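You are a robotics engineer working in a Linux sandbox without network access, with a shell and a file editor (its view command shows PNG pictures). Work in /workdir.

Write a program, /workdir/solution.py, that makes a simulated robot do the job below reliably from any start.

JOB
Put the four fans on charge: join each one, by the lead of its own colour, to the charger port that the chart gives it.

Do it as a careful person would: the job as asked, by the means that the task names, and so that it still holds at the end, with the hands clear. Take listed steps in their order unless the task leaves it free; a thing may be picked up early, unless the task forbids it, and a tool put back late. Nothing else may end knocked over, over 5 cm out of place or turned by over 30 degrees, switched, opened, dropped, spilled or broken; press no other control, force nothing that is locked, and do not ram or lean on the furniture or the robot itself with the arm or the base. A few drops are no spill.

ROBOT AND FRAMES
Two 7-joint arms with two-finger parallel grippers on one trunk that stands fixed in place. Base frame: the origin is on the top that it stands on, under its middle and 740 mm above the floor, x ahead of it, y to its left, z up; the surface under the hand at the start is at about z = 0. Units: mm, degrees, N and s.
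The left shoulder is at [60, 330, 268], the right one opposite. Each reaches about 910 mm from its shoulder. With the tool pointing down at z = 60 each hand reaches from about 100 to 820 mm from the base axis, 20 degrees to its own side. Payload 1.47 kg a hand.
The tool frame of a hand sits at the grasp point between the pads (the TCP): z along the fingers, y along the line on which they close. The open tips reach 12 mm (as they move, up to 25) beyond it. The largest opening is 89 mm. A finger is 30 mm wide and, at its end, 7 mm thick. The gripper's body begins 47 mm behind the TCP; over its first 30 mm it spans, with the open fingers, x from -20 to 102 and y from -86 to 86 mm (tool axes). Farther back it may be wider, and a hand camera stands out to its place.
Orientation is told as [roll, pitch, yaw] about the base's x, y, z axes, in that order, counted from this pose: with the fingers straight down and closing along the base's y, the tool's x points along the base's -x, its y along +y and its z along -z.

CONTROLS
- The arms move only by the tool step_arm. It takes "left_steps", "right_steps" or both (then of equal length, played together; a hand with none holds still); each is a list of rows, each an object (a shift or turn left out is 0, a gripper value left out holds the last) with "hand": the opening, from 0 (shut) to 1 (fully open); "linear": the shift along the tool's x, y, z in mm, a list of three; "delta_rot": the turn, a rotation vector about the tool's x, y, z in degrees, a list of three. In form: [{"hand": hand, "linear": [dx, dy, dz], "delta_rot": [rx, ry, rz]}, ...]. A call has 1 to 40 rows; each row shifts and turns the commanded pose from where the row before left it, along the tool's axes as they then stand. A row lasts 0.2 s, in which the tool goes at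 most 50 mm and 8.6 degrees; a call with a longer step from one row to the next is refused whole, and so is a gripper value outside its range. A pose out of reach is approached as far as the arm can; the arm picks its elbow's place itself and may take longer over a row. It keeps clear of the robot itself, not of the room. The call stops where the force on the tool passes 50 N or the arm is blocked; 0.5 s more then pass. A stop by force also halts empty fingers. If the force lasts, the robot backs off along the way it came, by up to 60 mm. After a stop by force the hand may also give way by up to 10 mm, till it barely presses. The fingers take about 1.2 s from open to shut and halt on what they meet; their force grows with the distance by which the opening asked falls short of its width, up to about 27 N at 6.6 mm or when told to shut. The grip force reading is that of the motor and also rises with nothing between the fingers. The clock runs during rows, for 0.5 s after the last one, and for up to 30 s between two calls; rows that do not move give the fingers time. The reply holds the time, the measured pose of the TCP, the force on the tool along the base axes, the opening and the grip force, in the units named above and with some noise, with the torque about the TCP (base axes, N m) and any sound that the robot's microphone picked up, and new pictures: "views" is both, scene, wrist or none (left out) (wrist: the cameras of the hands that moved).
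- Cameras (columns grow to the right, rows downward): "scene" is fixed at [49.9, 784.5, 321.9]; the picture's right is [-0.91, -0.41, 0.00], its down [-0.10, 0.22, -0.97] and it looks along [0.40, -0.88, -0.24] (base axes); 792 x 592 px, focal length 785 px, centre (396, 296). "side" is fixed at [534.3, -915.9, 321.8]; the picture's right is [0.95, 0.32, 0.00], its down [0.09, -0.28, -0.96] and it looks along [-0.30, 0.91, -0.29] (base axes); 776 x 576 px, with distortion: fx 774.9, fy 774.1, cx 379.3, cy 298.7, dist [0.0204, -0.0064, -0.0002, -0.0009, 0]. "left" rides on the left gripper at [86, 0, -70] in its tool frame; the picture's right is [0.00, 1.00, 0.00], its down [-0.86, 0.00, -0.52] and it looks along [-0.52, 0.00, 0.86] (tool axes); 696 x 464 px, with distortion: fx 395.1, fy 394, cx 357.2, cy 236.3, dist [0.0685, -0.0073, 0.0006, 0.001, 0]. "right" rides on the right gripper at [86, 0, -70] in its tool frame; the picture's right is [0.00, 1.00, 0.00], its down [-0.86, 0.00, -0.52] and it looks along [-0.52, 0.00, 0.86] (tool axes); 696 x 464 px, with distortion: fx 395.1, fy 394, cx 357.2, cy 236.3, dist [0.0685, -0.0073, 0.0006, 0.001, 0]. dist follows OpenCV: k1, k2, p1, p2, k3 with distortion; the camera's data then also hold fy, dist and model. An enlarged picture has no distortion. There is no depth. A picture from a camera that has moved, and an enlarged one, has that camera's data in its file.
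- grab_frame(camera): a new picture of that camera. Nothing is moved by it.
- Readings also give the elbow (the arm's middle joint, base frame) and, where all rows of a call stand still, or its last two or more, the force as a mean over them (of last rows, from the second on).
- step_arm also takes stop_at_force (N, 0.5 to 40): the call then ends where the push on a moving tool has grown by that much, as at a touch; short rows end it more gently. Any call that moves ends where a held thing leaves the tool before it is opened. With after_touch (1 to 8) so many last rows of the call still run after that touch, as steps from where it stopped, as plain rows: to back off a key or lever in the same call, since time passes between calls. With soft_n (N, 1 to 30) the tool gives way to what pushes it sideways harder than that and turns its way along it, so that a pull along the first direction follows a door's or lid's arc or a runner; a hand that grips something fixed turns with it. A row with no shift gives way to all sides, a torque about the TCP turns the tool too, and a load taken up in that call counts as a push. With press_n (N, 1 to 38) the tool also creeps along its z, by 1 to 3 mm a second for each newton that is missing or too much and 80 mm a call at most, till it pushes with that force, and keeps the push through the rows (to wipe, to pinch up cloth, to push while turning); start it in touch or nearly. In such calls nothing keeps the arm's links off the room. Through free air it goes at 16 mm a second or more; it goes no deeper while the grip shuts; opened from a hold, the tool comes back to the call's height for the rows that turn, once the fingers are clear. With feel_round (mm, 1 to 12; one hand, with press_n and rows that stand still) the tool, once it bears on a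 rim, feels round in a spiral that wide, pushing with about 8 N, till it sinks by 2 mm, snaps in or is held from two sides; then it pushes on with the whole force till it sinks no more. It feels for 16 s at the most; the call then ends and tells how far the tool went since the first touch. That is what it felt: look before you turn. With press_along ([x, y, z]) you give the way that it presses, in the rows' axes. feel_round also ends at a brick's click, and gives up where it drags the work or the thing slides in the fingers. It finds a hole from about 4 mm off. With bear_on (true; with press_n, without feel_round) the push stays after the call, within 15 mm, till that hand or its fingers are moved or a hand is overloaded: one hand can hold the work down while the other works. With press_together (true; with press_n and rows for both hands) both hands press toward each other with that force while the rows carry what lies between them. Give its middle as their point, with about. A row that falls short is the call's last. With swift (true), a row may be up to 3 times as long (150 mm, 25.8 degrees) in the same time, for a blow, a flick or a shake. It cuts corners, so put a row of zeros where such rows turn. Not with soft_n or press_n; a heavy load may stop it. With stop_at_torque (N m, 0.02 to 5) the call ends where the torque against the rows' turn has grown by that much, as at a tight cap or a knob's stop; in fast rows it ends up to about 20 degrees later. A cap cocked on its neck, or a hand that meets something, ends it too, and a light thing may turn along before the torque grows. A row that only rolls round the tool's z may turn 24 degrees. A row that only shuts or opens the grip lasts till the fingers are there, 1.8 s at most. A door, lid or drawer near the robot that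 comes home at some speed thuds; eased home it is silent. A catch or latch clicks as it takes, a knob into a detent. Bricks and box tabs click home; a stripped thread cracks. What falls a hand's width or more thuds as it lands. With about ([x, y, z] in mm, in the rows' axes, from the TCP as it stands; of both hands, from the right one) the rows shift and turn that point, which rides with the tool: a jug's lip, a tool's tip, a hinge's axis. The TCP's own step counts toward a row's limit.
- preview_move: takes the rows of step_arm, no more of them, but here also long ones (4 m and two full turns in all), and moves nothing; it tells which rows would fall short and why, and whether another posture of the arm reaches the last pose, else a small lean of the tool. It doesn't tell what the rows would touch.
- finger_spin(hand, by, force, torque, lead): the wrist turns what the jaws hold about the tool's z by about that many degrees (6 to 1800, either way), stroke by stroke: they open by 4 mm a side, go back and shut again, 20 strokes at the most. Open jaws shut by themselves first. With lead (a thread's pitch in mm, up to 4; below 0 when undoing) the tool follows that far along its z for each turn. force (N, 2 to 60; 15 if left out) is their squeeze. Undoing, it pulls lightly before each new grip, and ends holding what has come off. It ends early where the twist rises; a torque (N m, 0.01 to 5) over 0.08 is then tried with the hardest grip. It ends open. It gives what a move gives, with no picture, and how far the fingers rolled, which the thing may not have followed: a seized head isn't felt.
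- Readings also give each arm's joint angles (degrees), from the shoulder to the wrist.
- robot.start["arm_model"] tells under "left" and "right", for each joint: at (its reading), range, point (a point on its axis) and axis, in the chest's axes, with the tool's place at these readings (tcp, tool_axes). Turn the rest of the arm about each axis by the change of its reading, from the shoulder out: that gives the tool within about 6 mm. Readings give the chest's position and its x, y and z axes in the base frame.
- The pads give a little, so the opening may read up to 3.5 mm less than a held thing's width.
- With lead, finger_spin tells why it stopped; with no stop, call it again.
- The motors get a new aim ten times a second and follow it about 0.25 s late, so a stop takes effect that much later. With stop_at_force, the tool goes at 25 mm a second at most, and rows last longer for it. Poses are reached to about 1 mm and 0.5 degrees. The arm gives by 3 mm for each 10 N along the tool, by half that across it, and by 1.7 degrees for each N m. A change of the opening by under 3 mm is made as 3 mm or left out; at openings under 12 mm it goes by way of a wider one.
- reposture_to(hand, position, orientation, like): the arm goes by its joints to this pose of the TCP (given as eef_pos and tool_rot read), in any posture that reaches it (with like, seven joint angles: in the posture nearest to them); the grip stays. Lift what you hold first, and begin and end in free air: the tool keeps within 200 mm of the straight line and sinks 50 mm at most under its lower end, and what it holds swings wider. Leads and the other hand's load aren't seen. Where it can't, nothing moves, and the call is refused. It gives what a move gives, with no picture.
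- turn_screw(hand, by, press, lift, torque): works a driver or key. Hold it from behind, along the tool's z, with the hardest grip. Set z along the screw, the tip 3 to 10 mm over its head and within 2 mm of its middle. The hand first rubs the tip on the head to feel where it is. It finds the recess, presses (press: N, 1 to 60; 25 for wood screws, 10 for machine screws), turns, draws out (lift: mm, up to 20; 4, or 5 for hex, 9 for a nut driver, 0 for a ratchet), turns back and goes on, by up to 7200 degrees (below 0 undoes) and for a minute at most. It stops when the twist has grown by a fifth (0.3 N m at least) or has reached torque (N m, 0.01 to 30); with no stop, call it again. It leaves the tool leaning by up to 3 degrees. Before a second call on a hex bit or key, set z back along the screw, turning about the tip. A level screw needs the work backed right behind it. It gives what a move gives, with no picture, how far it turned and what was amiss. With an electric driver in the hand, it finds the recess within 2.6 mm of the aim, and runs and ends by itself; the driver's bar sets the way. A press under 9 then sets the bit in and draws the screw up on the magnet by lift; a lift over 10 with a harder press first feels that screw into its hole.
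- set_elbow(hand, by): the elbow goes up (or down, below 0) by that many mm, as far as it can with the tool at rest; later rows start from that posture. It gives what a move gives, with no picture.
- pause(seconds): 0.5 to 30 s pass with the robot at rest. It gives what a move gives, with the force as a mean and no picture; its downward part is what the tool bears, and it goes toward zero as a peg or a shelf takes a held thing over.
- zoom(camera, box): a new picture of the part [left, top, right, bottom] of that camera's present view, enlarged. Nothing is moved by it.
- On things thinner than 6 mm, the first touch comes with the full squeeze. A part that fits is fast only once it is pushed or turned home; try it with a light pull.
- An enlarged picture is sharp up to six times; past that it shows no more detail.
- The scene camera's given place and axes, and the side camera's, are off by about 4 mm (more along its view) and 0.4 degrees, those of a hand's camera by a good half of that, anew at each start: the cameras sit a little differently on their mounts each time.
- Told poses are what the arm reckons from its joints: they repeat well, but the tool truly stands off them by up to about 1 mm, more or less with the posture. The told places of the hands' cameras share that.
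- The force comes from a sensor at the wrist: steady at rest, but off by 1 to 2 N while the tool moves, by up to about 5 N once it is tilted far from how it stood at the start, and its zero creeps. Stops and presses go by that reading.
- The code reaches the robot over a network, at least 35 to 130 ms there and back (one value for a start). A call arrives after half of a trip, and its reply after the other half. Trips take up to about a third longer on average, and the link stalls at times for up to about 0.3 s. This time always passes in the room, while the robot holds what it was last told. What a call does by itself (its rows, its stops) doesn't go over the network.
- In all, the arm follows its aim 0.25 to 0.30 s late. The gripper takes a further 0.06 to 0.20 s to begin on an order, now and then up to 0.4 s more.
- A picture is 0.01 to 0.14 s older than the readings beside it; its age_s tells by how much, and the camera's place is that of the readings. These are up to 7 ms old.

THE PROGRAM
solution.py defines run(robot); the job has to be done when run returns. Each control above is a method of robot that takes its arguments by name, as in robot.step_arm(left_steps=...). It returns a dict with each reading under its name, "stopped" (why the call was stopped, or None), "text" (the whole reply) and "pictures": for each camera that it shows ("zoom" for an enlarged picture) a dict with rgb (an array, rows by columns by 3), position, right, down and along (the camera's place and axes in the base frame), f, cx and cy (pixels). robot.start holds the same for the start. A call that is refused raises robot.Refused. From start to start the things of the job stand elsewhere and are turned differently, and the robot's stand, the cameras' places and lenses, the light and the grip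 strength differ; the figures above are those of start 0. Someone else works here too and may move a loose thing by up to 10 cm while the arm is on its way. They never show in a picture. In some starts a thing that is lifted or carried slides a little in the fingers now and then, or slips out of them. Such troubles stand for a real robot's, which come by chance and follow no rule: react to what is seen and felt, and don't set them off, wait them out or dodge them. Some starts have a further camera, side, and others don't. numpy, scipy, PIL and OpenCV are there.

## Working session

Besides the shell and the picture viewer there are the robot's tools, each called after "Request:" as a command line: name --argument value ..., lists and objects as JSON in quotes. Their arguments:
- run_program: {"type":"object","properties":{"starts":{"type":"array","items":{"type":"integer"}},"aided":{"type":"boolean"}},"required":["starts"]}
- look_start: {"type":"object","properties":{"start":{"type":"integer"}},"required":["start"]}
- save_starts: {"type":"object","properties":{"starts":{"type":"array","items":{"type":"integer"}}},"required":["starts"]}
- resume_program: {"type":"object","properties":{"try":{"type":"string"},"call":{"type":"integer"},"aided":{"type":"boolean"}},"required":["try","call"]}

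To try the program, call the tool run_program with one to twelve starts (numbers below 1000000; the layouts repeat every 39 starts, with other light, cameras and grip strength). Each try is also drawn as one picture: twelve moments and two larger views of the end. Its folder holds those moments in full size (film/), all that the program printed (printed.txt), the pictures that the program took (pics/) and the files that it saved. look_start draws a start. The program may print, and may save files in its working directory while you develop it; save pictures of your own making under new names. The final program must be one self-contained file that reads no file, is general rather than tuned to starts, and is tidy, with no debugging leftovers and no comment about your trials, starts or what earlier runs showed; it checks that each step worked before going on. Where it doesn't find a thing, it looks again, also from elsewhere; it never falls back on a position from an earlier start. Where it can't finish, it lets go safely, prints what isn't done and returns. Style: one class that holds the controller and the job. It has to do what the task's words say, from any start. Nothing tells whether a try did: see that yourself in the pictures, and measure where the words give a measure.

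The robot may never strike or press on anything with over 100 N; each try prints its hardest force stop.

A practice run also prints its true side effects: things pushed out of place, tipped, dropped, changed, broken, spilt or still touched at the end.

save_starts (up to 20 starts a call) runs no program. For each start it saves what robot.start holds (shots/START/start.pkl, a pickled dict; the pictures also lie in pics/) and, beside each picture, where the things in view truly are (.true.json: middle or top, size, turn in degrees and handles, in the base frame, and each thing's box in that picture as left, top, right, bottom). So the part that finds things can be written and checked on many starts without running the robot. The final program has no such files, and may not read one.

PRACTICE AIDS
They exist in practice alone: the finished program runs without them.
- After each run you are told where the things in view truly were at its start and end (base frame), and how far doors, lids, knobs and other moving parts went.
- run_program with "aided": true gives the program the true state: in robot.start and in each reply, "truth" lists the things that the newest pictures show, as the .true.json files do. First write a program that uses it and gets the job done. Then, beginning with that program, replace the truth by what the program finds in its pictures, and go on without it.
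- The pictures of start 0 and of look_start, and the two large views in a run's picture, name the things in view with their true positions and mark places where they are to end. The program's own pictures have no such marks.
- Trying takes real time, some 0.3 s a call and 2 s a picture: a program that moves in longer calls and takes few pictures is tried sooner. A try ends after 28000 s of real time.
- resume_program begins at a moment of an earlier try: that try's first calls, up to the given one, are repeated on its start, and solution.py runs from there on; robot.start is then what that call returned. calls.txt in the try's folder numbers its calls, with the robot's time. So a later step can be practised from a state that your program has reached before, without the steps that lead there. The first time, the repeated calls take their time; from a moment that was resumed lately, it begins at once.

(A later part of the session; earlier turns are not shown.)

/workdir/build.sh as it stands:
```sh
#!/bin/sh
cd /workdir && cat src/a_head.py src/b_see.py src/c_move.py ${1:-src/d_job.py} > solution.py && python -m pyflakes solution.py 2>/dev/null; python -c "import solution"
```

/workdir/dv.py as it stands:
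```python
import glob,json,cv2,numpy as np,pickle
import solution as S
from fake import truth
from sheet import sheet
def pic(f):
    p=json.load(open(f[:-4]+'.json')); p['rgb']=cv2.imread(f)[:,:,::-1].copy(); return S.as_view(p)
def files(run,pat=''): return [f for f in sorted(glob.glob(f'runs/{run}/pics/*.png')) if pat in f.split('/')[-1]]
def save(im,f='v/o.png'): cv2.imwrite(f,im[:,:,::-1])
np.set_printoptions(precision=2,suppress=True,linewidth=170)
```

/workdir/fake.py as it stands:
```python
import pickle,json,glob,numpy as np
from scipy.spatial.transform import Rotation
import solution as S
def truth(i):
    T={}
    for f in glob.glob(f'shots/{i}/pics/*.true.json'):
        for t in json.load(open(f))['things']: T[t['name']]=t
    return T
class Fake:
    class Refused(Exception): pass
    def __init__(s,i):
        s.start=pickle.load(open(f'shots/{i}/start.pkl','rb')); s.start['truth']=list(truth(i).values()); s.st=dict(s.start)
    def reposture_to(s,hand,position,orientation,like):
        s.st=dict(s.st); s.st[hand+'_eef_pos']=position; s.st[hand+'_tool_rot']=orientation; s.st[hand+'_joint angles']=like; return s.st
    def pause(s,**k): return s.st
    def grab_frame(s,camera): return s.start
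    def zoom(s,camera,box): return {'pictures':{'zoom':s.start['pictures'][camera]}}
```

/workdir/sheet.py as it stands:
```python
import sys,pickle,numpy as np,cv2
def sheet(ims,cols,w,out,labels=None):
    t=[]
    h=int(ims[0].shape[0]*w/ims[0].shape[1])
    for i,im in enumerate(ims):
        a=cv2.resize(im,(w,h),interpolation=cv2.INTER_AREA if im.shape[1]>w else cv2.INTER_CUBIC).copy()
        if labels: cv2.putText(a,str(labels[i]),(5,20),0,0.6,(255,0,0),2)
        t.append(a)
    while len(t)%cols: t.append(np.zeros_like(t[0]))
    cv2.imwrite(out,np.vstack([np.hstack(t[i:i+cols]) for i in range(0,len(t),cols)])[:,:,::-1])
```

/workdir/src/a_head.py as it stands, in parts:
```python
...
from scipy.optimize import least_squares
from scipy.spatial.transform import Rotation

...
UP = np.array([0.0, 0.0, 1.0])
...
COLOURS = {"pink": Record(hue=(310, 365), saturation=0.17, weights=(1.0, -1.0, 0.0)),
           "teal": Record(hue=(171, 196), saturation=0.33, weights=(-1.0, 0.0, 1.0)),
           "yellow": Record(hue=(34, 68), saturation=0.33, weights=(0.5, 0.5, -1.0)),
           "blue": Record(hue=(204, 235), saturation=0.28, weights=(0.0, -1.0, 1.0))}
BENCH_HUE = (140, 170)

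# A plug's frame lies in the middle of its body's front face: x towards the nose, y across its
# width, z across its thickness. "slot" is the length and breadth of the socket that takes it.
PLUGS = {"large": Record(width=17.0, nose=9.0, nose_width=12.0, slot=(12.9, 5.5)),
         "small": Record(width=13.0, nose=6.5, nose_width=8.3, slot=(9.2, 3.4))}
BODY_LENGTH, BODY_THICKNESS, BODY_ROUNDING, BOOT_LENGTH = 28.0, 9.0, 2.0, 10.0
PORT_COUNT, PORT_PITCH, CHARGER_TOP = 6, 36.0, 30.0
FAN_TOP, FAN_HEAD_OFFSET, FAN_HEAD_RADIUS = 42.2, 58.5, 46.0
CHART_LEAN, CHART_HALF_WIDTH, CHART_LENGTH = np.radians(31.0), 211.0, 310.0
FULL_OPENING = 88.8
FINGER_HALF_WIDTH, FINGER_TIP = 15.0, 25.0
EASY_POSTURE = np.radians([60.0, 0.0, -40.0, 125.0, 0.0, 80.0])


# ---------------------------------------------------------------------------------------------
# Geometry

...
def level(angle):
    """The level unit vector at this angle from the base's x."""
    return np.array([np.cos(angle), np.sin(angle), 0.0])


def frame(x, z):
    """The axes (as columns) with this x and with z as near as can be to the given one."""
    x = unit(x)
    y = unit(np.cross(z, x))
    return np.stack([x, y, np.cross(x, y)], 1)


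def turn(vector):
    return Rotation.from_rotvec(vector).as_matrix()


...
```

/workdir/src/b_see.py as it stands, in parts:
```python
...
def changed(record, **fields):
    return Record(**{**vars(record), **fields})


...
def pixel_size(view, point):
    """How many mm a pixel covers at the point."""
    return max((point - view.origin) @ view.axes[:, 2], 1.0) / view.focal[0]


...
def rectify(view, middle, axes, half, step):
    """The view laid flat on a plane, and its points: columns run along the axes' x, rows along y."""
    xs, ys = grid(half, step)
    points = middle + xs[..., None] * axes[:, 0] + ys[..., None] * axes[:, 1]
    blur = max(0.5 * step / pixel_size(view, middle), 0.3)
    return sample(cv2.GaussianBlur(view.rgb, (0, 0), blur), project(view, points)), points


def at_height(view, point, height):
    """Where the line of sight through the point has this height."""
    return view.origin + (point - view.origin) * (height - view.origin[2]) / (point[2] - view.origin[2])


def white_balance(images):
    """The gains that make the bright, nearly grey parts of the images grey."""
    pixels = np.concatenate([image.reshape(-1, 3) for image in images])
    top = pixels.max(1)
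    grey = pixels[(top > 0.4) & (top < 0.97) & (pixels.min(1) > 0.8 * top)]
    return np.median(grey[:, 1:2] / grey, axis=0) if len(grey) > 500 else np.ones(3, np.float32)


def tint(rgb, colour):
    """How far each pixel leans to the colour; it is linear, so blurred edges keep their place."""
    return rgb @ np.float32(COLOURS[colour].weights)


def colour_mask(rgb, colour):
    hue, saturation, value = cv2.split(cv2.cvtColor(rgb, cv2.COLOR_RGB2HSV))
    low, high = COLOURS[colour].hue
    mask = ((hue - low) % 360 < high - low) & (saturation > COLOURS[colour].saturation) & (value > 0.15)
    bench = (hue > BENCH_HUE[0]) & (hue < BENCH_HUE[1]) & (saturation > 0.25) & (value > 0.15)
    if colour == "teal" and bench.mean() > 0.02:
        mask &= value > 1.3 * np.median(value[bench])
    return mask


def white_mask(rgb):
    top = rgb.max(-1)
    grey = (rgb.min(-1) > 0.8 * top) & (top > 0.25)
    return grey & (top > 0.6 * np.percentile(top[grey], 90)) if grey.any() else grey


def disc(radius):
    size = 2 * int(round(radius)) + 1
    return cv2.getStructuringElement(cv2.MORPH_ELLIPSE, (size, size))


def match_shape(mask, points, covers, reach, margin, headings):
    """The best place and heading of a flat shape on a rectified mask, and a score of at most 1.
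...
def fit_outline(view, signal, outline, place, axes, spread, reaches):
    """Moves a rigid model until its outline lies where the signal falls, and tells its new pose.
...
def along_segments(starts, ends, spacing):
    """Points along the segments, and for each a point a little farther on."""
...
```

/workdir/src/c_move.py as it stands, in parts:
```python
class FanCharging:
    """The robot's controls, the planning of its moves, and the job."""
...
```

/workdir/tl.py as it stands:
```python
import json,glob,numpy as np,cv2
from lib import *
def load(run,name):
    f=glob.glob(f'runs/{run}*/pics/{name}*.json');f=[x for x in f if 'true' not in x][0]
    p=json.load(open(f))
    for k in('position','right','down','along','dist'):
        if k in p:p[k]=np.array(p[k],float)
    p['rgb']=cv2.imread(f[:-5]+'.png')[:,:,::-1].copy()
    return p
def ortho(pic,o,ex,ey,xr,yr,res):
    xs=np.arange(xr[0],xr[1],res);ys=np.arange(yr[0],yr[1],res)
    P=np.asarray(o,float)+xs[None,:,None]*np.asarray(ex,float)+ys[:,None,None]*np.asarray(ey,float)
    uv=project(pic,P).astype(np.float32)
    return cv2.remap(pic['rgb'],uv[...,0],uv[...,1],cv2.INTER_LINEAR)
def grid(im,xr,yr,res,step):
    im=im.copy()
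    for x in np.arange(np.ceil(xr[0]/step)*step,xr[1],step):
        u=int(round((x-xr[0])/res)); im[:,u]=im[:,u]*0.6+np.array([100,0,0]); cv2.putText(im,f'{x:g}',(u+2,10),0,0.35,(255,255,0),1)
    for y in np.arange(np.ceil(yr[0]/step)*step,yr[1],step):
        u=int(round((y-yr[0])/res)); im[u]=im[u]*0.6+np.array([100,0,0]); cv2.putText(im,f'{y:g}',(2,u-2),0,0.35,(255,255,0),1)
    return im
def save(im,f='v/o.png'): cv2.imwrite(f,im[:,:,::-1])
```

```bash
cd /workdir && python - <<'E'
s=open('src/a_head.py').read()
s=s.replace("from scipy.spatial.transform","from scipy.spatial import ConvexHull\nfrom scipy.spatial.transform")
s=s.replace('''FINGER_HALF_WIDTH, FINGER_TIP = 15.0, 25.0
''','''FINGER_HALF_WIDTH, FINGER_TIP = 15.0, 25.0
# The edges of the open finger at +y that its hand's camera sees against the background.
FINGER_EDGES = np.array([[(-14.1, 44.64, -10), (-14.1, 44.64, 8)], [(-11, 44.64, 11.02), (12, 44.64, 11.02)],
                         [(15, 47.5, 11.31), (15, 51.5, 11.31)], [(15, 52.57, 10), (15, 52.57, -1)],
                         [(12, 55.67, -8), (12, 55.67, -22)]])
''')
s=s.replace('''def turn(vector):''','''def upright(heading):
    return frame(level(heading), UP)


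def heading_of(vector):
    return np.arctan2(vector[1], vector[0])


def turn(vector):''')
s=s.replace('"slot" is the length and breadth of the socket that takes it.','"slot" is the breadth and length of its socket, with the rim.')
s=s.replace("slot=(12.9, 5.5)","slot=(6.8, 14.2)").replace("slot=(9.2, 3.4)","slot=(4.7, 10.5)")
s=s.replace("FAN_TOP, FAN_HEAD_OFFSET, FAN_HEAD_RADIUS = 42.2, 58.5, 46.0","CHARGER_HALF, PORT_OFFSET = (36.0, 120.0), 10.0\nFAN_TOP, FAN_HEAD_OFFSET, FAN_HEAD_RADIUS, HANDLE_LENGTH, HANDLE_HALF_WIDTH = 42.2, 58.5, 46.0, 80.0, 17.5")
open('src/a_head.py','w').write(s)
E
cat > src/b2_things.py <<'E'


# ---------------------------------------------------------------------------------------------
# Finding the things

def fitted_lens(lens):
    """The hand's camera where it truly sits, told by the open fingers in its picture; or None."""
    edges = (np.concatenate([FINGER_EDGES, FINGER_EDGES[:, ::-1] * [1, -1, 1]]) - lens.origin) @ lens.axes
    outline = along_segments(edges[:, 0], edges[:, 1], 1.0)
    fit = fit_outline(lens, -np.minimum(lens.rgb.max(-1), 0.5), lambda eye: outline, lens.origin, lens.axes,
                      [2, 2, 4, 0.0015, 0.0015, 0.002], [7, 3, 1, 0.5])
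    back = lens.axes @ fit.axes.T
    if fit.support < 0.75:
        return None
    return changed(lens, origin=lens.origin + back @ (lens.origin - fit.place), axes=back @ lens.axes)


def find_slot(view, socket, reach):
    """The socket's slot within the reach of where it is expected, with its contrast.

    A fan's slot is told by its lack of colour and the charger's by its darkness.
    """
    half = np.array(PLUGS[socket.kind].slot) / 2
    step = float(np.clip(pixel_size(view, socket.place) / 2, 0.06, 0.3))
    flat, points = rectify(view, socket.place, socket.axes, half + reach + 3, step)
    shade = flat.mean(-1) if socket.kind == "large" else np.maximum(tint(flat, socket.colour), 0)
    shade = shade / max(np.percentile(shade, 60), 0.03)

    def mean_over(size, shift=(0, 0)):
        blurred = cv2.blur(shade, tuple(2 * int(length / 2 / step) + 1 for length in size))
        return np.roll(blurred, (int(round(shift[1] / step)), int(round(shift[0] / step))), (0, 1))

    sides = [mean_over((1.5, 2 * half[1] - 2), (sign * (half[0] + 1), 0)) for sign in (1, -1)]
    sides += [mean_over((2 * half[0] - 1.5, 1.5), (0, sign * (half[1] + 1))) for sign in (1, -1)]
    contrast = np.min(sides, 0) - mean_over(2 * half - 1)
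    contrast[np.linalg.norm(points - socket.place, axis=-1) > reach] = -1
    row, column = np.unravel_index(contrast.argmax(), contrast.shape)
    wide, tall = ((half + 1.5) / step).astype(int)
    patch = shade[row - tall:row + tall + 1, column - wide:column + wide + 1]
    inset = int(2.7 / step)
    shift = [middle_of(patch[inset:-inset].mean(0)), middle_of(patch[:, inset:-inset].mean(1)), 0]
    down, across = np.gradient(cv2.GaussianBlur(patch, (0, 0), 0.25 / step))
    twist = np.angle(np.sum((across + 1j * down) ** 4 / (across ** 2 + down ** 2 + 1e-12))) / 4
    return Record(place=points[row, column] + step * socket.axes @ shift,
                  axes=socket.axes @ turn(UP * twist), contrast=float(contrast[row, column]))


def middle_of(profile):
    """How far from the profile's middle sample lies the point about which it is most symmetrical."""
    slope = np.gradient(profile)
    match = -np.convolve(slope, slope)
    centre, reach = len(profile) - 1, max(len(profile) // 4, 2)
    at = centre - reach + int(match[centre - reach:centre + reach + 1].argmax())
    before, peak, after = match[at - 1:at + 2]
    return (at - centre + np.clip(0.5 * (before - after) / min(before - 2 * peak + after, -1e-12), -1, 1)) / 2


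def fan_covers(x, y):
    """A fan's footprint about its socket."""
    return (((x > -HANDLE_LENGTH) & (x < FAN_HEAD_OFFSET) & (np.abs(y) < HANDLE_HALF_WIDTH))
            | (np.hypot(x - FAN_HEAD_OFFSET, y) < FAN_HEAD_RADIUS))


def seen_middle(view, height):
    """The point of this height in the middle of the view."""
    return at_height(view, view.origin + view.axes[:, 2], height)


def find_fan(view, colour):
    """The socket of the fan of this colour, or None."""
    flat, points = rectify(view, seen_middle(view, FAN_TOP), np.eye(3), (360, 360), 3.0)
    reach = FAN_HEAD_OFFSET + FAN_HEAD_RADIUS
    rough = match_shape(colour_mask(flat, colour), points, fan_covers, reach, 15, np.radians(np.arange(0, 360, 10)))
    flat, points = rectify(view, rough.place, np.eye(3), (135, 135), 1.2)
    fan = match_shape(colour_mask(flat, colour), points, fan_covers, reach, 8,
                      rough.heading + np.radians(np.arange(-7, 8)))
    if fan.score < 0.7:
        return None
    socket = Record(kind="small", colour=colour, place=fan.place, axes=upright(fan.heading), score=fan.score)
    slot = find_slot(view, socket, 8)
    socket.contrast = slot.contrast
    return changed(socket, place=slot.place) if slot.contrast > 0.3 else socket


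def find_ports(view):
    """The charger's sockets in the order of their numbers, or None.

    They are numbered from left to right as seen from the wider side of the row.
    """
    def covers(x, y):
        return (np.abs(x) < CHARGER_HALF[0]) & (np.abs(y) < CHARGER_HALF[1])

    flat, points = rectify(view, seen_middle(view, CHARGER_TOP), np.eye(3), (360, 360), 3.0)
    box = match_shape(white_mask(flat), points, covers, np.hypot(*CHARGER_HALF), 18, np.radians(np.arange(0, 180, 4)))
    along = ((PORT_COUNT - 1) / 2 - np.arange(PORT_COUNT)) * PORT_PITCH
    for heading in (box.heading, box.heading + np.pi):
        axes = upright(heading)
        slots = [find_slot(view, Record(kind="large", place=box.place + axes @ [PORT_OFFSET, y, 0], axes=axes), 11)
                 for y in along]
        places = np.array([slot.place for slot in slots])
        good = np.array([slot.contrast > 0.08 for slot in slots])
        while good.sum() >= PORT_COUNT - 2:
            slope, middle = np.polyfit(along[good], places[good], 1)
            row = middle + along[:, None] * slope
            misses = np.linalg.norm(places - row, axis=1) * good
            if misses.max() < 1.0 and abs(np.linalg.norm(slope) - 1) < 0.03:
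                axes = upright(heading_of(slope) - np.pi / 2)
                return [Record(kind="large", place=place, axes=axes, score=box.score, contrast=s.contrast) for place, s in zip(row, slots)]
            good[misses.argmax()] = False
    return None


def plug_outline(kind):
    """The function that gives the outline of a plug's body, less the part behind its boot."""
    half = np.array([BODY_LENGTH, PLUGS[kind].width, BODY_THICKNESS]) / 2 - BODY_ROUNDING
    middle = np.array([-BODY_LENGTH / 2, 0, 0])
    corners = middle + half * (2 * np.array(list(np.ndindex(2, 2, 2))) - 1)
    around = np.array([(0, np.cos(a), np.sin(a)) for a in np.radians(np.arange(0, 360, 15))])

    def outline(eye):
        rims = np.vstack([corner + BODY_ROUNDING * around @ frame(corner - eye, [1, 0.01, 0.02]).T for corner in corners])
        sight = frame(middle - eye, [1, 0.01, 0.02])
        flat = (rims - eye) @ sight
        hull = rims[ConvexHull(flat[:, 1:] / flat[:, :1]).vertices]
        points, beside = along_segments(hull, np.roll(hull, -1, 0), 0.8)
        clear = (points[:, 0] > BODY_ROUNDING - BODY_LENGTH) | (np.abs(points @ sight[:, 1]) > 4.3)
        return points[clear], beside[clear]

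    return outline


def fit_plug(view, colour, guess, spread, reaches):
    """The plug's pose from its outline, starting at the guess."""
    fit = fit_outline(view, tint(view.rgb, colour), plug_outline(guess.kind), guess.place, guess.axes, spread, reaches)
    return changed(guess, **vars(fit))


def plug_covers(x, y):
    """The footprint of a plug of middling width with its boot, about the middle of its body."""
    behind = -BODY_LENGTH / 2 - x
    return (((np.abs(x) < BODY_LENGTH / 2) & (np.abs(y) < 7.5))
            | ((behind >= 0) & (behind < BOOT_LENGTH + 6) & (np.abs(y) < 3.3 - behind / 10)))


def find_plugs(view, colour, middle, half, floor=0.0):
    """The plugs of this colour that lie on the floor's height within the half sizes of the middle."""
    height = floor + BODY_THICKNESS * 0.75
    flat, points = rectify(view, np.append(middle[:2], height), np.eye(3), half, 1.0)
    mask = cv2.morphologyEx(colour_mask(flat, colour).astype(np.uint8), cv2.MORPH_CLOSE, disc(1))
    _, _, stats, centres = cv2.connectedComponentsWithStats(cv2.morphologyEx(mask, cv2.MORPH_OPEN, disc(3)))
    found = []
    for area, (column, row) in zip(stats[1:, cv2.CC_STAT_AREA], centres[1:].astype(int)):
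        if not 70 < area < 1400:
            continue
        near = np.s_[max(row - 45, 0):row + 46, max(column - 45, 0):column + 46]
        own = mask[near] & (np.linalg.norm(points[near] - points[row, column], axis=-1) < 34)
        shape = match_shape(own, points[near], plug_covers, 30, 5, np.radians(np.arange(0, 360, 8)))
        if shape.score < 0.4:
            continue
        fits = []
        for kind, plug in PLUGS.items():
            for roll, rise in ((0, BODY_THICKNESS / 2), (np.pi / 2, plug.width / 2)):
                axes = upright(shape.heading) @ turn([roll, 0, 0])
                place = at_height(view, shape.place, floor + rise) + axes[:, 0] * BODY_LENGTH / 2
                guess = Record(kind=kind, colour=colour, place=place, axes=axes, flat=not roll, score=shape.score, area=area)
                spread = [3, 3, 0.1, 0.005, 0.005, 0.1] if guess.flat else [3, 0.1, 3, 0.005, 0.1, 0.005]
                fits.append(fit_plug(view, colour, guess, spread, [3, 1.6]))
        best = max(fits, key=lambda fit: fit.support + 0.1 * fit.flat)
        best.all = [f.support for f in fits]
        if best.support > 0.55 and all(np.linalg.norm(best.place - other.place) > 8 for other in found):
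            found.append(best)
    return found
E
sed -i 's#src/b_see.py#src/b_see.py src/b2_things.py#' build.sh; ./build.sh exp1.py
cat >> dv.py <<'E'
from fake import Fake
def calibrated(run,s):
    """list of (file, hand, view) with white balance and finger calibration"""
    j=S.FanCharging(Fake(s)); out=[]; M={}
    for h in S.HANDS:
        ims=[j.lens[h].rgb]+[pic(f).rgb for f in files(run,h)[1:2]]
        a=np.radians(31.146); nom=S.changed(j.lens[h],rgb=np.max(ims,0),origin=np.array([86.,0,-70]),axes=S.frame([0,1,0],[-np.sin(a),0,np.cos(a)]))
        L=S.fitted_lens(nom); M[h]=((L.origin-nom.origin)@nom.axes,nom.axes.T@L.axes,S.white_balance(ims))
    h='left'
    for f in files(run):
        n=f.split('/')[-1]
        if n.startswith('000'): continue
        if 'left' in n: h='left'
        if 'right' in n: h='right'
        v=pic(f); sh,R,g=M[h]
        out.append((n[:-4],h,S.changed(v,rgb=v.rgb*g,origin=v.origin+v.axes@sh,axes=v.axes@R)))
    return out
E
cat > m7.py <<'E'
from dv import *
import time
for s in (0,2,6,8,16,21,24):
    T=truth(s); V=calibrated(f'008_start{s}',s)
    L=[v for v in V if 'left' in v[0]]; R=[v for v in V if 'right' in v[0]]
    f=T['pink hand fan']['centre']; x0,yc=f[0]-10,f[1]-159
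    for n,h,v in [L[1],L[3],L[4],L[5],R[1],R[2],R[3]]:
        t=time.time(); o=''
        P=S.find_ports(v)
        if P: o+=f'ch {np.mean([p.place for p in P],0)[:2]-[x0-160,yc]} {np.degrees(S.heading_of(P[0].axes[:,0])):.1f} L{np.linalg.norm(P[0].place-P[5].place):.1f} sc{P[0].score:.2f} c{min(p.contrast for p in P):.2f}|'
        else: o+='no charger|'
        for k,c in enumerate(S.COLOURS):
            F=S.find_fan(v,c)
            if F: o+=f' {c[0]} {F.place[:2]-[x0,yc+159-106*k]} {np.degrees(S.heading_of(F.axes[:,0])):.0f} {F.score:.2f} {F.contrast:.1f}|'
        print(s,n,o)
print(time.time()-t)
E
python m7.py
```

```text
0 012_left ch [-1.02  0.05] -0.2 L180.5 sc0.94 c0.30| p [-0.31 -0.63] -1 0.80 0.4| y [-1.25 -0.17] 2 0.81 0.5|
0 022_left ch [-0.7 -0. ] -0.2 L180.7 sc0.90 c0.27|
0 026_left ch [0.37 0.3 ] -0.1 L180.1 sc0.89 c0.28|
0 030_left ch [-0.33 -0.61] -0.4 L180.9 sc0.93 c0.61|
0 050_right ch [-1.45 -0.35] -0.1 L180.5 sc0.89 c0.25| y [-14.46   0.97] -1 0.71 -0.0|
0 054_right ch [0.08 0.04] -0.2 L180.0 sc0.91 c0.23| y [ 0.37 -0.15] -1 0.79 0.6|
0 058_right ch [-0.72  1.36] 0.0 L180.6 sc0.90 c0.65|
2 014_left ch [1.21 0.17] -0.1 L180.5 sc0.90 c0.20| y [ 1.63 -0.35] 0 0.84 0.4| b [-7.37  2.75] 1 0.79 0.2|
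2 023_left ch [ 0.88 -0.16] -0.1 L180.9 sc0.87 c0.18|
2 027_left ch [ 1.74 -1.17] -0.1 L180.7 sc0.89 c0.17|
2 031_left ch [-0.06 -1.44] -0.3 L181.4 sc0.90 c0.31|
2 052_right ch [-1.41 -0.69] 0.1 L180.7 sc0.86 c0.24| y [-12.43   1.94] 1 0.70 -0.0|
2 056_right ch [-0.01 -0.54] 0.0 L179.9 sc0.88 c0.27| y [ 0.24 -0.09] -1 0.79 0.6|
2 060_right ch [0.28 0.49] 0.2 L180.2 sc0.88 c0.40|
6 013_left ch [-0.6  -0.53] -0.2 L180.5 sc0.92 c0.31| y [-8.99 -0.81] 0 0.83 0.3| b [-1.05 -1.1 ] 1 0.79 0.3|
6 022_left ch [-0.24 -0.49] -0.2 L180.8 sc0.85 c0.28|
6 026_left ch [-0.6  -0.31] -0.2 L180.6 sc0.89 c0.25|
6 030_left ch [-0.75 -0.53] -0.3 L181.1 sc0.88 c0.55|
6 050_right ch [-1.06 -0.18] -0.0 L180.7 sc0.92 c0.21|
6 054_right ch [0.45 0.2 ] -0.1 L180.1 sc0.92 c0.19| y [0.87 0.08] -1 0.78 0.6|
6 058_right ch [-0.32  1.21] 0.1 L180.8 sc0.94 c0.47|
8 013_left ch [-0.23  0.32] -0.1 L180.4 sc0.92 c0.37| p [-0.01  0.63] -2 0.76 0.4| y [-0.12  0.01] 1 0.80 0.5|
8 022_left ch [-0.76  0.55] -0.1 L180.7 sc0.90 c0.26|
8 026_left ch [-0.83 -0.81] -0.0 L181.0 sc0.84 c0.26|
8 030_left ch [-2.1  -0.13] -0.1 L181.4 sc0.90 c0.62|
8 052_right ch [ 0.71 -1.37] 0.1 L180.1 sc0.90 c0.31|
8 056_right ch [0.43 0.41] 0.1 L180.7 sc0.90 c0.28| y [0.78 0.35] -1 0.79 0.6|
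8 060_right ch [-1.32 -0.11] 0.1 L181.1 sc0.89 c0.63|
16 013_left ch [-0.9   0.46] -0.2 L180.5 sc0.77 c0.59| p [0.02 0.36] -2 0.81 0.5| y [-0.78 -0.15] 2 0.82 0.5| b [-0.88 -0.35] 3 0.75 0.5|
16 022_left ch [-0.26  0.11] -0.1 L180.7 sc0.89 c0.33|
16 026_left ch [-0.03  1.61] -0.1 L179.7 sc0.90 c0.31|
16 030_left ch [0.76 0.77] 0.0 L180.5 sc0.85 c0.49|
16 056_right ch [-1.12  1.74] 0.2 L180.5 sc0.90 c0.29|
16 060_right ch [-0.78  1.03] 0.1 L180.9 sc0.89 c0.24| y [-0.12  1.01] -1 0.78 0.5|
16 064_right ch [0.01 0.65] 0.3 L180.1 sc0.84 c0.50|
21 013_left ch [-1.91  0.42] -0.1 L180.6 sc0.86 c0.47| y [-1.61  0.14] -1 0.82 0.5| b [-1.55 -0.19] 2 0.81 0.5|
21 021_left ch [-1.46  0.31] -0.1 L180.8 sc0.89 c0.35|
21 025_left ch [-1.11  1.13] -0.1 L180.3 sc0.89 c0.33|
21 029_left ch [-0.94  1.12] -0.1 L180.8 sc0.89 c0.47|
21 043_right ch [-1.06 -0.81] -0.0 L181.1 sc0.90 c0.38|
21 047_right ch [ 0.15 -1.06] -0.1 L180.2 sc0.90 c0.38| y [ 0.47 -1.14] -1 0.80 0.6|
21 051_right ch [0.   0.01] 0.0 L180.7 sc0.91 c0.53|
24 014_left ch [-1.84 -0.38] -0.2 L180.5 sc0.88 c0.25| p [-1.28 -0.43] -1 0.82 0.4|
24 023_left ch [-1.74 -0.11] -0.1 L180.8 sc0.89 c0.35|
24 027_left ch [-0.99  0.69] -0.1 L180.0 sc0.87 c0.25|
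24 031_left ch [-0.3   0.06] -0.1 L180.5 sc0.91 c0.60|
24 047_right ch [-0.84  0.64] 0.0 L181.0 sc0.88 c0.34|
24 051_right ch [0.05 0.14] -0.0 L180.4 sc0.91 c0.29| y [ 0.38 -0.03] -1 0.78 0.5|
24 055_right ch [0.25 0.37] 0.0 L180.5 sc0.93 c0.59|
1.8215305805206299
```

```bash
cd /workdir && cat > m8.py <<'E'
from dv import *
ims=[]
for s in (2,6,24):
    T=truth(s); V=calibrated(f'008_start{s}',s)
    v=[v for v in V if 'left' in v[0]][1][2]
    f=T['pink hand fan']['centre']; x0,yc=f[0]-10,f[1]-159
    flat,P=S.rectify(v,np.array([x0,yc,42.2]),np.eye(3),(135,240),1.2)
    m=np.zeros_like(flat)
    for c,col in zip(S.COLOURS,[(1,0,1),(0,1,1),(1,1,0),(0,0,1)]): m[S.colour_mask(flat,c)]=col
    for k in range(4):
        ins=S.fan_covers(P[...,0]-x0,P[...,1]-(yc+159-106*k)).astype(np.uint8); m[(ins-cv2.erode(ins,np.ones((3,3))))>0]=1
    ims+=[(np.clip(flat,0,1)*255).astype(np.uint8),(m*255).astype(np.uint8)]
sheet(ims,6,330,'v/o.png')
E
python m8.py
```

```text
(no output)
```

View /workdir/v/o.png

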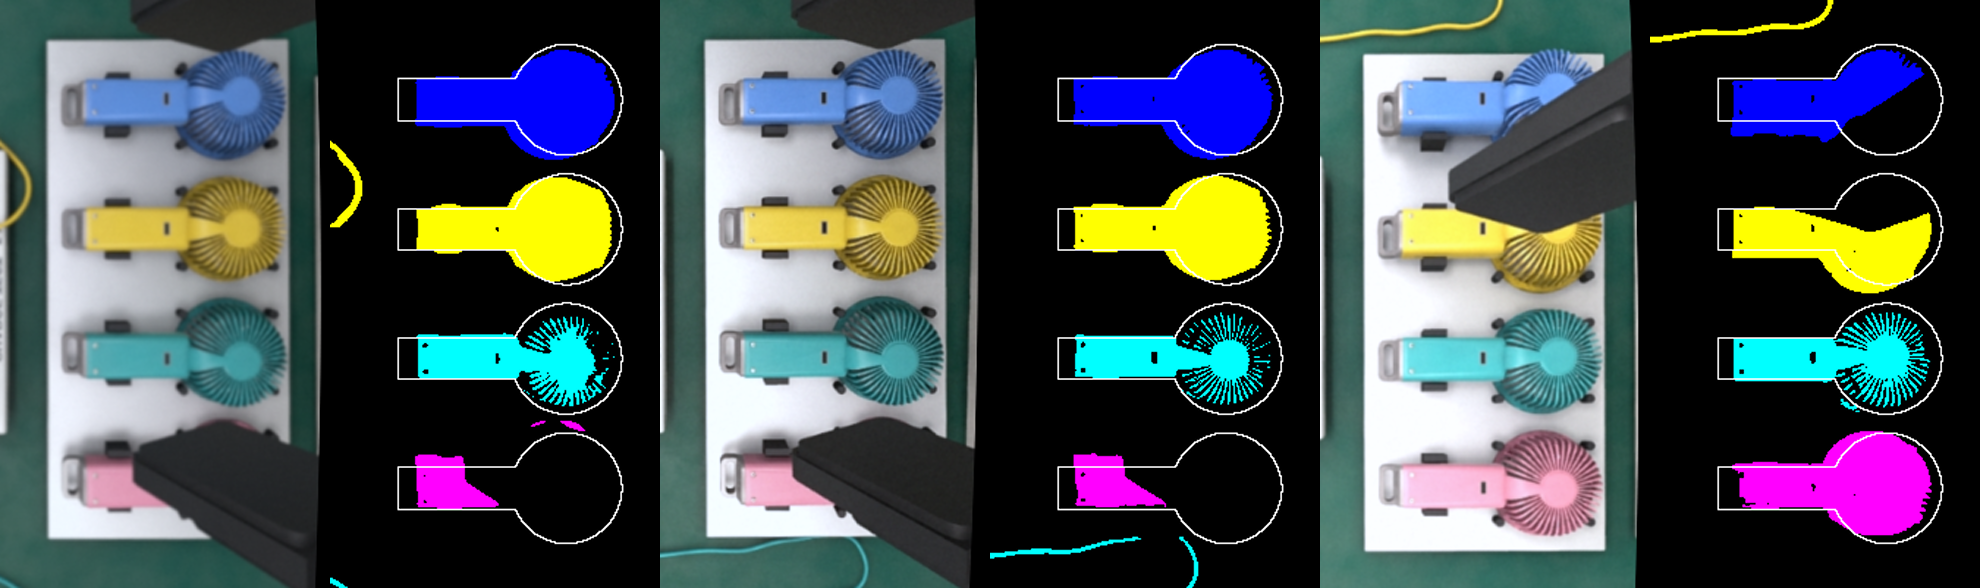

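```bash
cd /workdir && cat > m9.py <<'E'
from dv import *
for s in (0,2,6,8,16,21,24):
    T=truth(s); V=calibrated(f'008_start{s}',s)
    for hand in S.HANDS:
        H=np.zeros(30)
        for n,h,v in V:
            if h!=hand: continue
            hue,sat,val=cv2.split(cv2.cvtColor(cv2.GaussianBlur(v.rgb,(0,0),0.8),cv2.COLOR_RGB2HSV))
            H+=np.histogram(hue[(sat>0.33)&(val>0.15)],np.arange(150,211,2))[0]
        print(s,hand[0],' '.join(f'{int(np.log10(x+1)*10):2d}' for x in H))
print('    ',' '.join(f'{x%100:2d}' for x in range(150,210,2)))
E
python m9.py
```

```text
0 l 22 23 24 25 28 40 50 56 59 56 47 38 35 35 37 41 49 45 32 28 26 27 28 39 44 39 36 35 32 29
0 r 24 25 25 27 29 33 42 53 58 58 52 42 36 34 35 38 44 41 31 29 29 28 29 33 41 38 35 35 34 32
2 l 21 22 23 24 24 28 40 53 59 58 51 40 36 36 38 40 47 48 33 27 27 27 28 32 33 31 32 35 31 28
2 r 24 25 26 28 31 39 49 56 58 56 48 38 34 34 36 40 43 40 31 29 29 29 32 42 41 42 38 36 33 32
6 l 19 21 23 27 34 43 54 59 58 50 38 34 34 35 37 40 48 46 32 26 26 26 28 34 36 32 31 34 34 31
6 r 23 25 28 33 41 51 57 58 52 40 32 32 33 35 37 42 43 30 28 28 29 29 30 38 43 42 36 37 35 34
8 l 25 26 28 31 37 48 56 59 56 46 34 33 33 34 36 41 48 44 32 26 27 26 27 34 45 39 36 34 32 28
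8 r 26 27 29 32 37 45 53 57 57 54 45 36 33 34 36 39 44 41 31 28 28 28 29 34 40 37 35 34 33 31
16 l 23 23 24 25 26 27 33 50 58 59 51 41 35 34 35 37 43 49 41 31 26 26 30 39 44 36 34 35 31 27
16 r 25 26 26 28 29 31 40 53 57 55 44 32 30 31 33 36 42 43 31 27 27 28 28 32 40 39 35 35 33 30
21 l 22 22 23 24 24 27 38 50 56 57 53 45 38 36 36 39 46 49 39 31 28 27 28 28 32 33 33 35 34 31
21 r 25 26 26 28 30 33 39 50 56 58 53 44 38 35 35 37 42 44 36 30 30 29 29 34 38 43 36 37 35 33
24 l 23 23 25 26 30 43 53 58 56 48 35 30 30 32 34 40 46 40 26 24 26 25 32 42 44 36 34 34 28 23
24 r 27 28 31 36 43 50 55 57 56 51 42 34 33 34 36 39 43 38 28 27 28 28 29 29 34 35 34 34 33 32
     50 52 54 56 58 60 62 64 66 68 70 72 74 76 78 80 82 84 86 88 90 92 94 96 98  0  2  4  6  8
```

```bash
cd /workdir && python - <<'E'
s=open('src/a_head.py').read()
s=s.replace("hue=(171, 196)","hue=(176, 192)").replace("hue=(204, 235)","hue=(207, 235)").replace("BENCH_HUE = (140, 170)\n","")
s=s.replace("42.2, 58.5, 46.0, 80.0, 17.5","42.2, 56.0, 46.0, 65.0, 17.5")
open('src/a_head.py','w').write(s)
s=open('src/b_see.py').read()
a=s.index("    mask = ((hue - low)");b=s.index("\n\ndef white_mask")
s=s[:a]+"    return ((hue - low) % 360 < high - low) & (saturation > COLOURS[colour].saturation) & (value > 0.15)\n"+s[b:]
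s=s.replace("pixel_size(view, middle), 0.3)","pixel_size(view, middle), 0.6)")
open('src/b_see.py','w').write(s)
s=open('src/b2_things.py').read()
s=s.replace("find_slot(view, socket, 8)","find_slot(view, socket, 12)").replace("fan.score < 0.7","fan.score < 0.5")
open('src/b2_things.py','w').write(s)
E
./build.sh exp1.py
cat > m7.py <<'E'
from dv import *
import time
for s in (0,2,6,8,16,21,24):
    T=truth(s); V=calibrated(f'008_start{s}',s)
    L=[v for v in V if 'left' in v[0]]; R=[v for v in V if 'right' in v[0]]
    f=T['pink hand fan']['centre']; x0,yc=f[0]-10,f[1]-159
    for n,h,v in [L[0],L[1],L[3],R[0]]:
        t=time.time(); o='' if not S.find_ports(v) else 'CH'
        for k,c in enumerate(S.COLOURS):
            F=S.find_fan(v,c)
            if F: o+=f' {c[0]} {(F.place[:2]-[x0,yc+159-106*k]).round(1)} {np.degrees(S.heading_of(F.axes[:,0])):.0f} {F.score:.2f} {F.contrast:.2f}|'
        print(s,n,o)
E
python m7.py
cat > m10.py <<'E'
from dv import *
import time
for s in (0,2,6,8,16,21,24):
    T=truth(s); V=calibrated(f'008_start{s}',s)
    L=[v for v in V if 'left' in v[0]]; R=[v for v in V if 'right' in v[0]]
    for n,h,v in [L[0],R[0]]+[v for v in V if 'zoom' in v[0]][::2]:
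        o=''; t=time.time()
        for c in S.COLOURS:
            for p in S.find_plugs(v,c,S.seen_middle(v,0),(400,400) if 'zoom' not in n else (60,60)):
                t_=T[f'{p.kind} {c} plug']; e=p.place-p.axes[:,0]*(14.5 if p.kind=='large' else 15.75)-t_['centre']
                dy=(np.degrees(S.heading_of(p.axes[:,0]))-t_['yaw']+90+180)%360-180
                bad=np.abs(e[:2]).max()>3 or abs(dy)>3 or not p.flat
                o+=f' {c[0]}{p.kind[0]}'+(f'{e[:2].round(1)} {dy:.0f} {np.array(p.all)} {p.score:.2f} {p.area}' if bad or 'zoom' in n else f' {p.support:.2f}')
        print(s,n,o,f'{time.time()-t:.1f}s')
E
python m10.py
```

```text
0 004_left 
0 012_left CH p [-0.1 -0.2] -2 0.86 0.45| t [-0.5 -0.5] 0 0.87 0.44| y [-1.  -0.2] 2 0.86 0.45|
0 022_left CH t [ 0.2 -0.4] -1 0.72 0.59| y [-0.6 -0.7] -1 0.73 0.34|
0 008_right 
2 004_left 
2 014_left CH t [1.7 0.2] -2 0.86 0.34| y [ 1.6 -0.4] 0 0.89 0.39| b [ 1.2 -0.9] 2 0.84 0.38|
2 023_left CH t [-11.5  -2.5] -1 0.69 -0.01| y [-11.5   1.5] 1 0.70 0.13|
2 009_right 
6 003_left 
6 013_left CH t [-0.2 -1.1] -2 0.84 0.51| y [-0.6 -1.4] 0 0.88 0.45| b [-0.8 -1.4] 2 0.85 0.48|
6 022_left CH t [ 0.6 -0.8] -1 0.70 0.63| y [-0.1 -1.1] -1 0.72 0.36|
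6 008_right 
8 004_left 
8 013_left CH p [0.2 0.7] -2 0.81 0.49| t [0.1 0.4] 0 0.87 0.49| y [-0.1  0. ] 2 0.85 0.47|
8 022_left CH t [0.1 0.8] -1 0.69 0.64| y [-0.1  0.2] 1 0.71 0.60|
8 008_right 
16 004_left  p [-4.  15.2] 1 0.63 -0.00|
16 013_left CH p [0.  0.4] -2 0.86 0.47| t [-0.4  0.2] 0 0.86 0.43| y [-0.6  0. ] 1 0.88 0.46| b [-0.9 -0.2] 3 0.78 0.47|
16 022_left CH t [ 0.5 -0.2] -1 0.70 0.64| y [-12.4   1.5] -1 0.72 0.27|
16 008_right  y [ -2.5 -12.8] -3 0.68 -0.01| b [-0.3  2.9] -4 0.50 0.51|
21 003_left  p [-0.6 -1.5] 1 0.72 0.55| t [-0.7 -1.7] 12 0.67 0.48|
21 013_left CH p [-1.2  0.6] -3 0.69 0.43| t [-1.3  0.1] -1 0.85 0.43| y [-1.6 -0. ] -1 0.88 0.45| b [-1.6 -0.2] 2 0.86 0.42|
21 021_left CH t [-0.7  0.2] -1 0.71 0.61| y [-14.    1.7] -1 0.71 0.09|
21 008_right  b [-13.4 -16.3] -3 0.60 -0.01|
24 004_left 
24 014_left CH p [-1.1 -0.5] 0 0.87 0.45| t [-1.4 -0.5] 0 0.86 0.46| y [-1.7 -0.6] 5 0.63 0.44| b [25.7 -5.7] 155 0.56 0.06|
24 023_left CH t [-1.1 -0.5] 1 0.70 0.34| y [-14.6   1.3] -1 0.72 0.00|
24 009_right 
0 004_left  ps 0.95 pl 0.92 tl[ 0.  -1.1] 1 [0.43 0.73 0.55 0.34] 0.63 691 4.5s
0 008_right  ys 1.00 yl 1.00 bs 1.00 bl 1.00 3.7s
0 036_zoom  ps[ 0.6 -0.1] -0 [0.54 0.57 0.62 0.64] 0.84 436 pl[0.5 0.2] -0 [1.   0.54 0.57 0.58] 0.85 529 0.8s
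0 065_zoom  ys[-0.6  0.1] -0 [0.53 0.61 0.62 0.63] 0.83 450 yl[-0.5  0. ] -0 [1.   0.44 0.6  0.48] 0.83 561 0.8s
2 004_left  1.5s
2 009_right  bs 0.96 bl 0.92 3.1s
2 038_zoom  ps[ 1.6 -0.2] -1 [0.54 0.53 0.93 0.49] 0.86 459 0.7s
2 066_zoom  ys[-0.7  1.5] -3 [0.53 0.62 0.59 0.72] 0.83 427 yl[-0.5 -0. ] -0 [1.   0.45 0.6  0.47] 0.81 565 1.0s
6 003_left  ts 0.91 tl 0.97 3.1s
6 008_right  ys 0.98 yl 0.97 bs 1.00 bl 1.00 3.0s
6 037_zoom  ps[-1.   1.2] -1 [0.53 0.57 0.56 0.66] 0.77 397 0.5s
6 064_zoom  yl[-0.6  0.1] -0 [1.   0.59 0.57 0.65] 0.79 566 0.9s
8 004_left  ps 1.00 pl 1.00 ts 0.80 tl 0.80 4.3s
8 008_right  ys 1.00 yl 0.96 bs 1.00 bl 1.00 3.1s
8 038_zoom  ps[-0.1  0.5] -0 [0.54 0.55 1.   0.65] 0.90 442 pl[0.4 0.5] 0 [1.   0.45 0.6  0.47] 0.86 527 0.9s
8 065_zoom  ys[ 1.1 -0.2] 0 [0.53 0.7  0.64 0.62] 0.87 448 yl[ 0.8 -0.3] 1 [0.98 0.45 0.6  0.47] 0.82 556 0.9s
16 004_left  ps 1.00 pl 0.99 ts 0.91 tl 0.91 4.4s
16 008_right  bs 1.00 bl 1.00 1.9s
16 040_zoom  ps[2. 2.] -2 [0.53 0.63 0.57 0.76] 0.81 405 pl[0.3 0.7] -0 [1.   0.45 0.59 0.47] 0.84 542 0.8s
16 069_zoom  yl[-0.   0.6] 0 [1.   0.44 0.6  0.47] 0.84 549 0.5s
21 003_left  ps 1.00 pl 1.00 ts 0.90 tl 0.94 4.5s
21 008_right  bs 0.88 1.6s
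21 034_zoom  ts[-0.2  0.6] -0 [0.54 0.54 1.   0.54] 0.87 470 ts[26.3 38.3] 0 [0.55 0.51 0.58 0.67] 0.80 402 0.7s
21 060_zoom  bs[-0.8 -0.3] 0 [0.53 0.58 1.   0.58] 0.84 408 bs[ 0.7 45.8] -1 [0.36 0.49 0.63 0.54] 0.83 450 0.7s
24 004_left  ts 0.80 tl 0.78 2.5s
24 009_right  ys 0.72 yl 0.82 bs 1.00 bl 1.00 1.9s
24 039_zoom  ps[-0.4 -0.5] -0 [0.53 0.54 0.85 0.57] 0.85 443 0.4s
24 066_zoom  bs[-0.1  1.3] 0 [0.53 0.56 1.   0.58] 0.86 423 bs[-2.8 47.4] -0 [0.56 0.53 0.66 0.59] 0.85 465 0.8s
```

```bash
cd /workdir && cat > m11.py <<'E'
from dv import *
from tl import grid
ims=[]
for s in (24,16):
    T=truth(s); V=calibrated(f'008_start{s}',s)
    L=[v for v in V if 'left' in v[0]]; v=L[2][2]
    f=T['pink hand fan']['centre']; x0,yc=f[0]-10,f[1]-159
    print(T.get('port chart'),x0,yc)
    up=np.array([np.sin(S.CHART_LEAN),0,np.cos(S.CHART_LEAN)])
    ax=np.stack([[0,-1,0],-up,np.cross([0,-1,0],-up)],1)
    flat,P=S.rectify(v,np.array([x0+133,yc,0])+up*155,ax,(260,180),0.55)
    ims.append(grid((np.clip(flat,0,1)*255).astype(np.uint8),(-260,260),(-180,180),0.55,50))
save(np.hstack(ims))
E
python m11.py; fc-list | head; python -c "
import PIL; print(PIL.__version__)
from PIL import ImageFont; print(ImageFont.load_default(40))"
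```

```text
{'name': 'port chart', 'centre': [671.0, -100.0, 133.0], 'size': [420.0, 188.0, 265.0], 'yaw': -90.0, 'tilt': 0, 'foot_top_z': [0.0, 265.0], 'box': [-18, 242, 390, 484]} 432.0 -100.0
{'name': 'port chart', 'centre': [515.0, -28.0, 133.0], 'size': [420.0, 188.0, 265.0], 'yaw': -91.0, 'tilt': 0, 'foot_top_z': [0.0, 265.0], 'box': [-18, 76, 498, 484]} 282.0 -50.0
12.3.0
<PIL.ImageFont.FreeTypeFont object at 0x7ff61b6edd30>bash: fc-list: command not found
```

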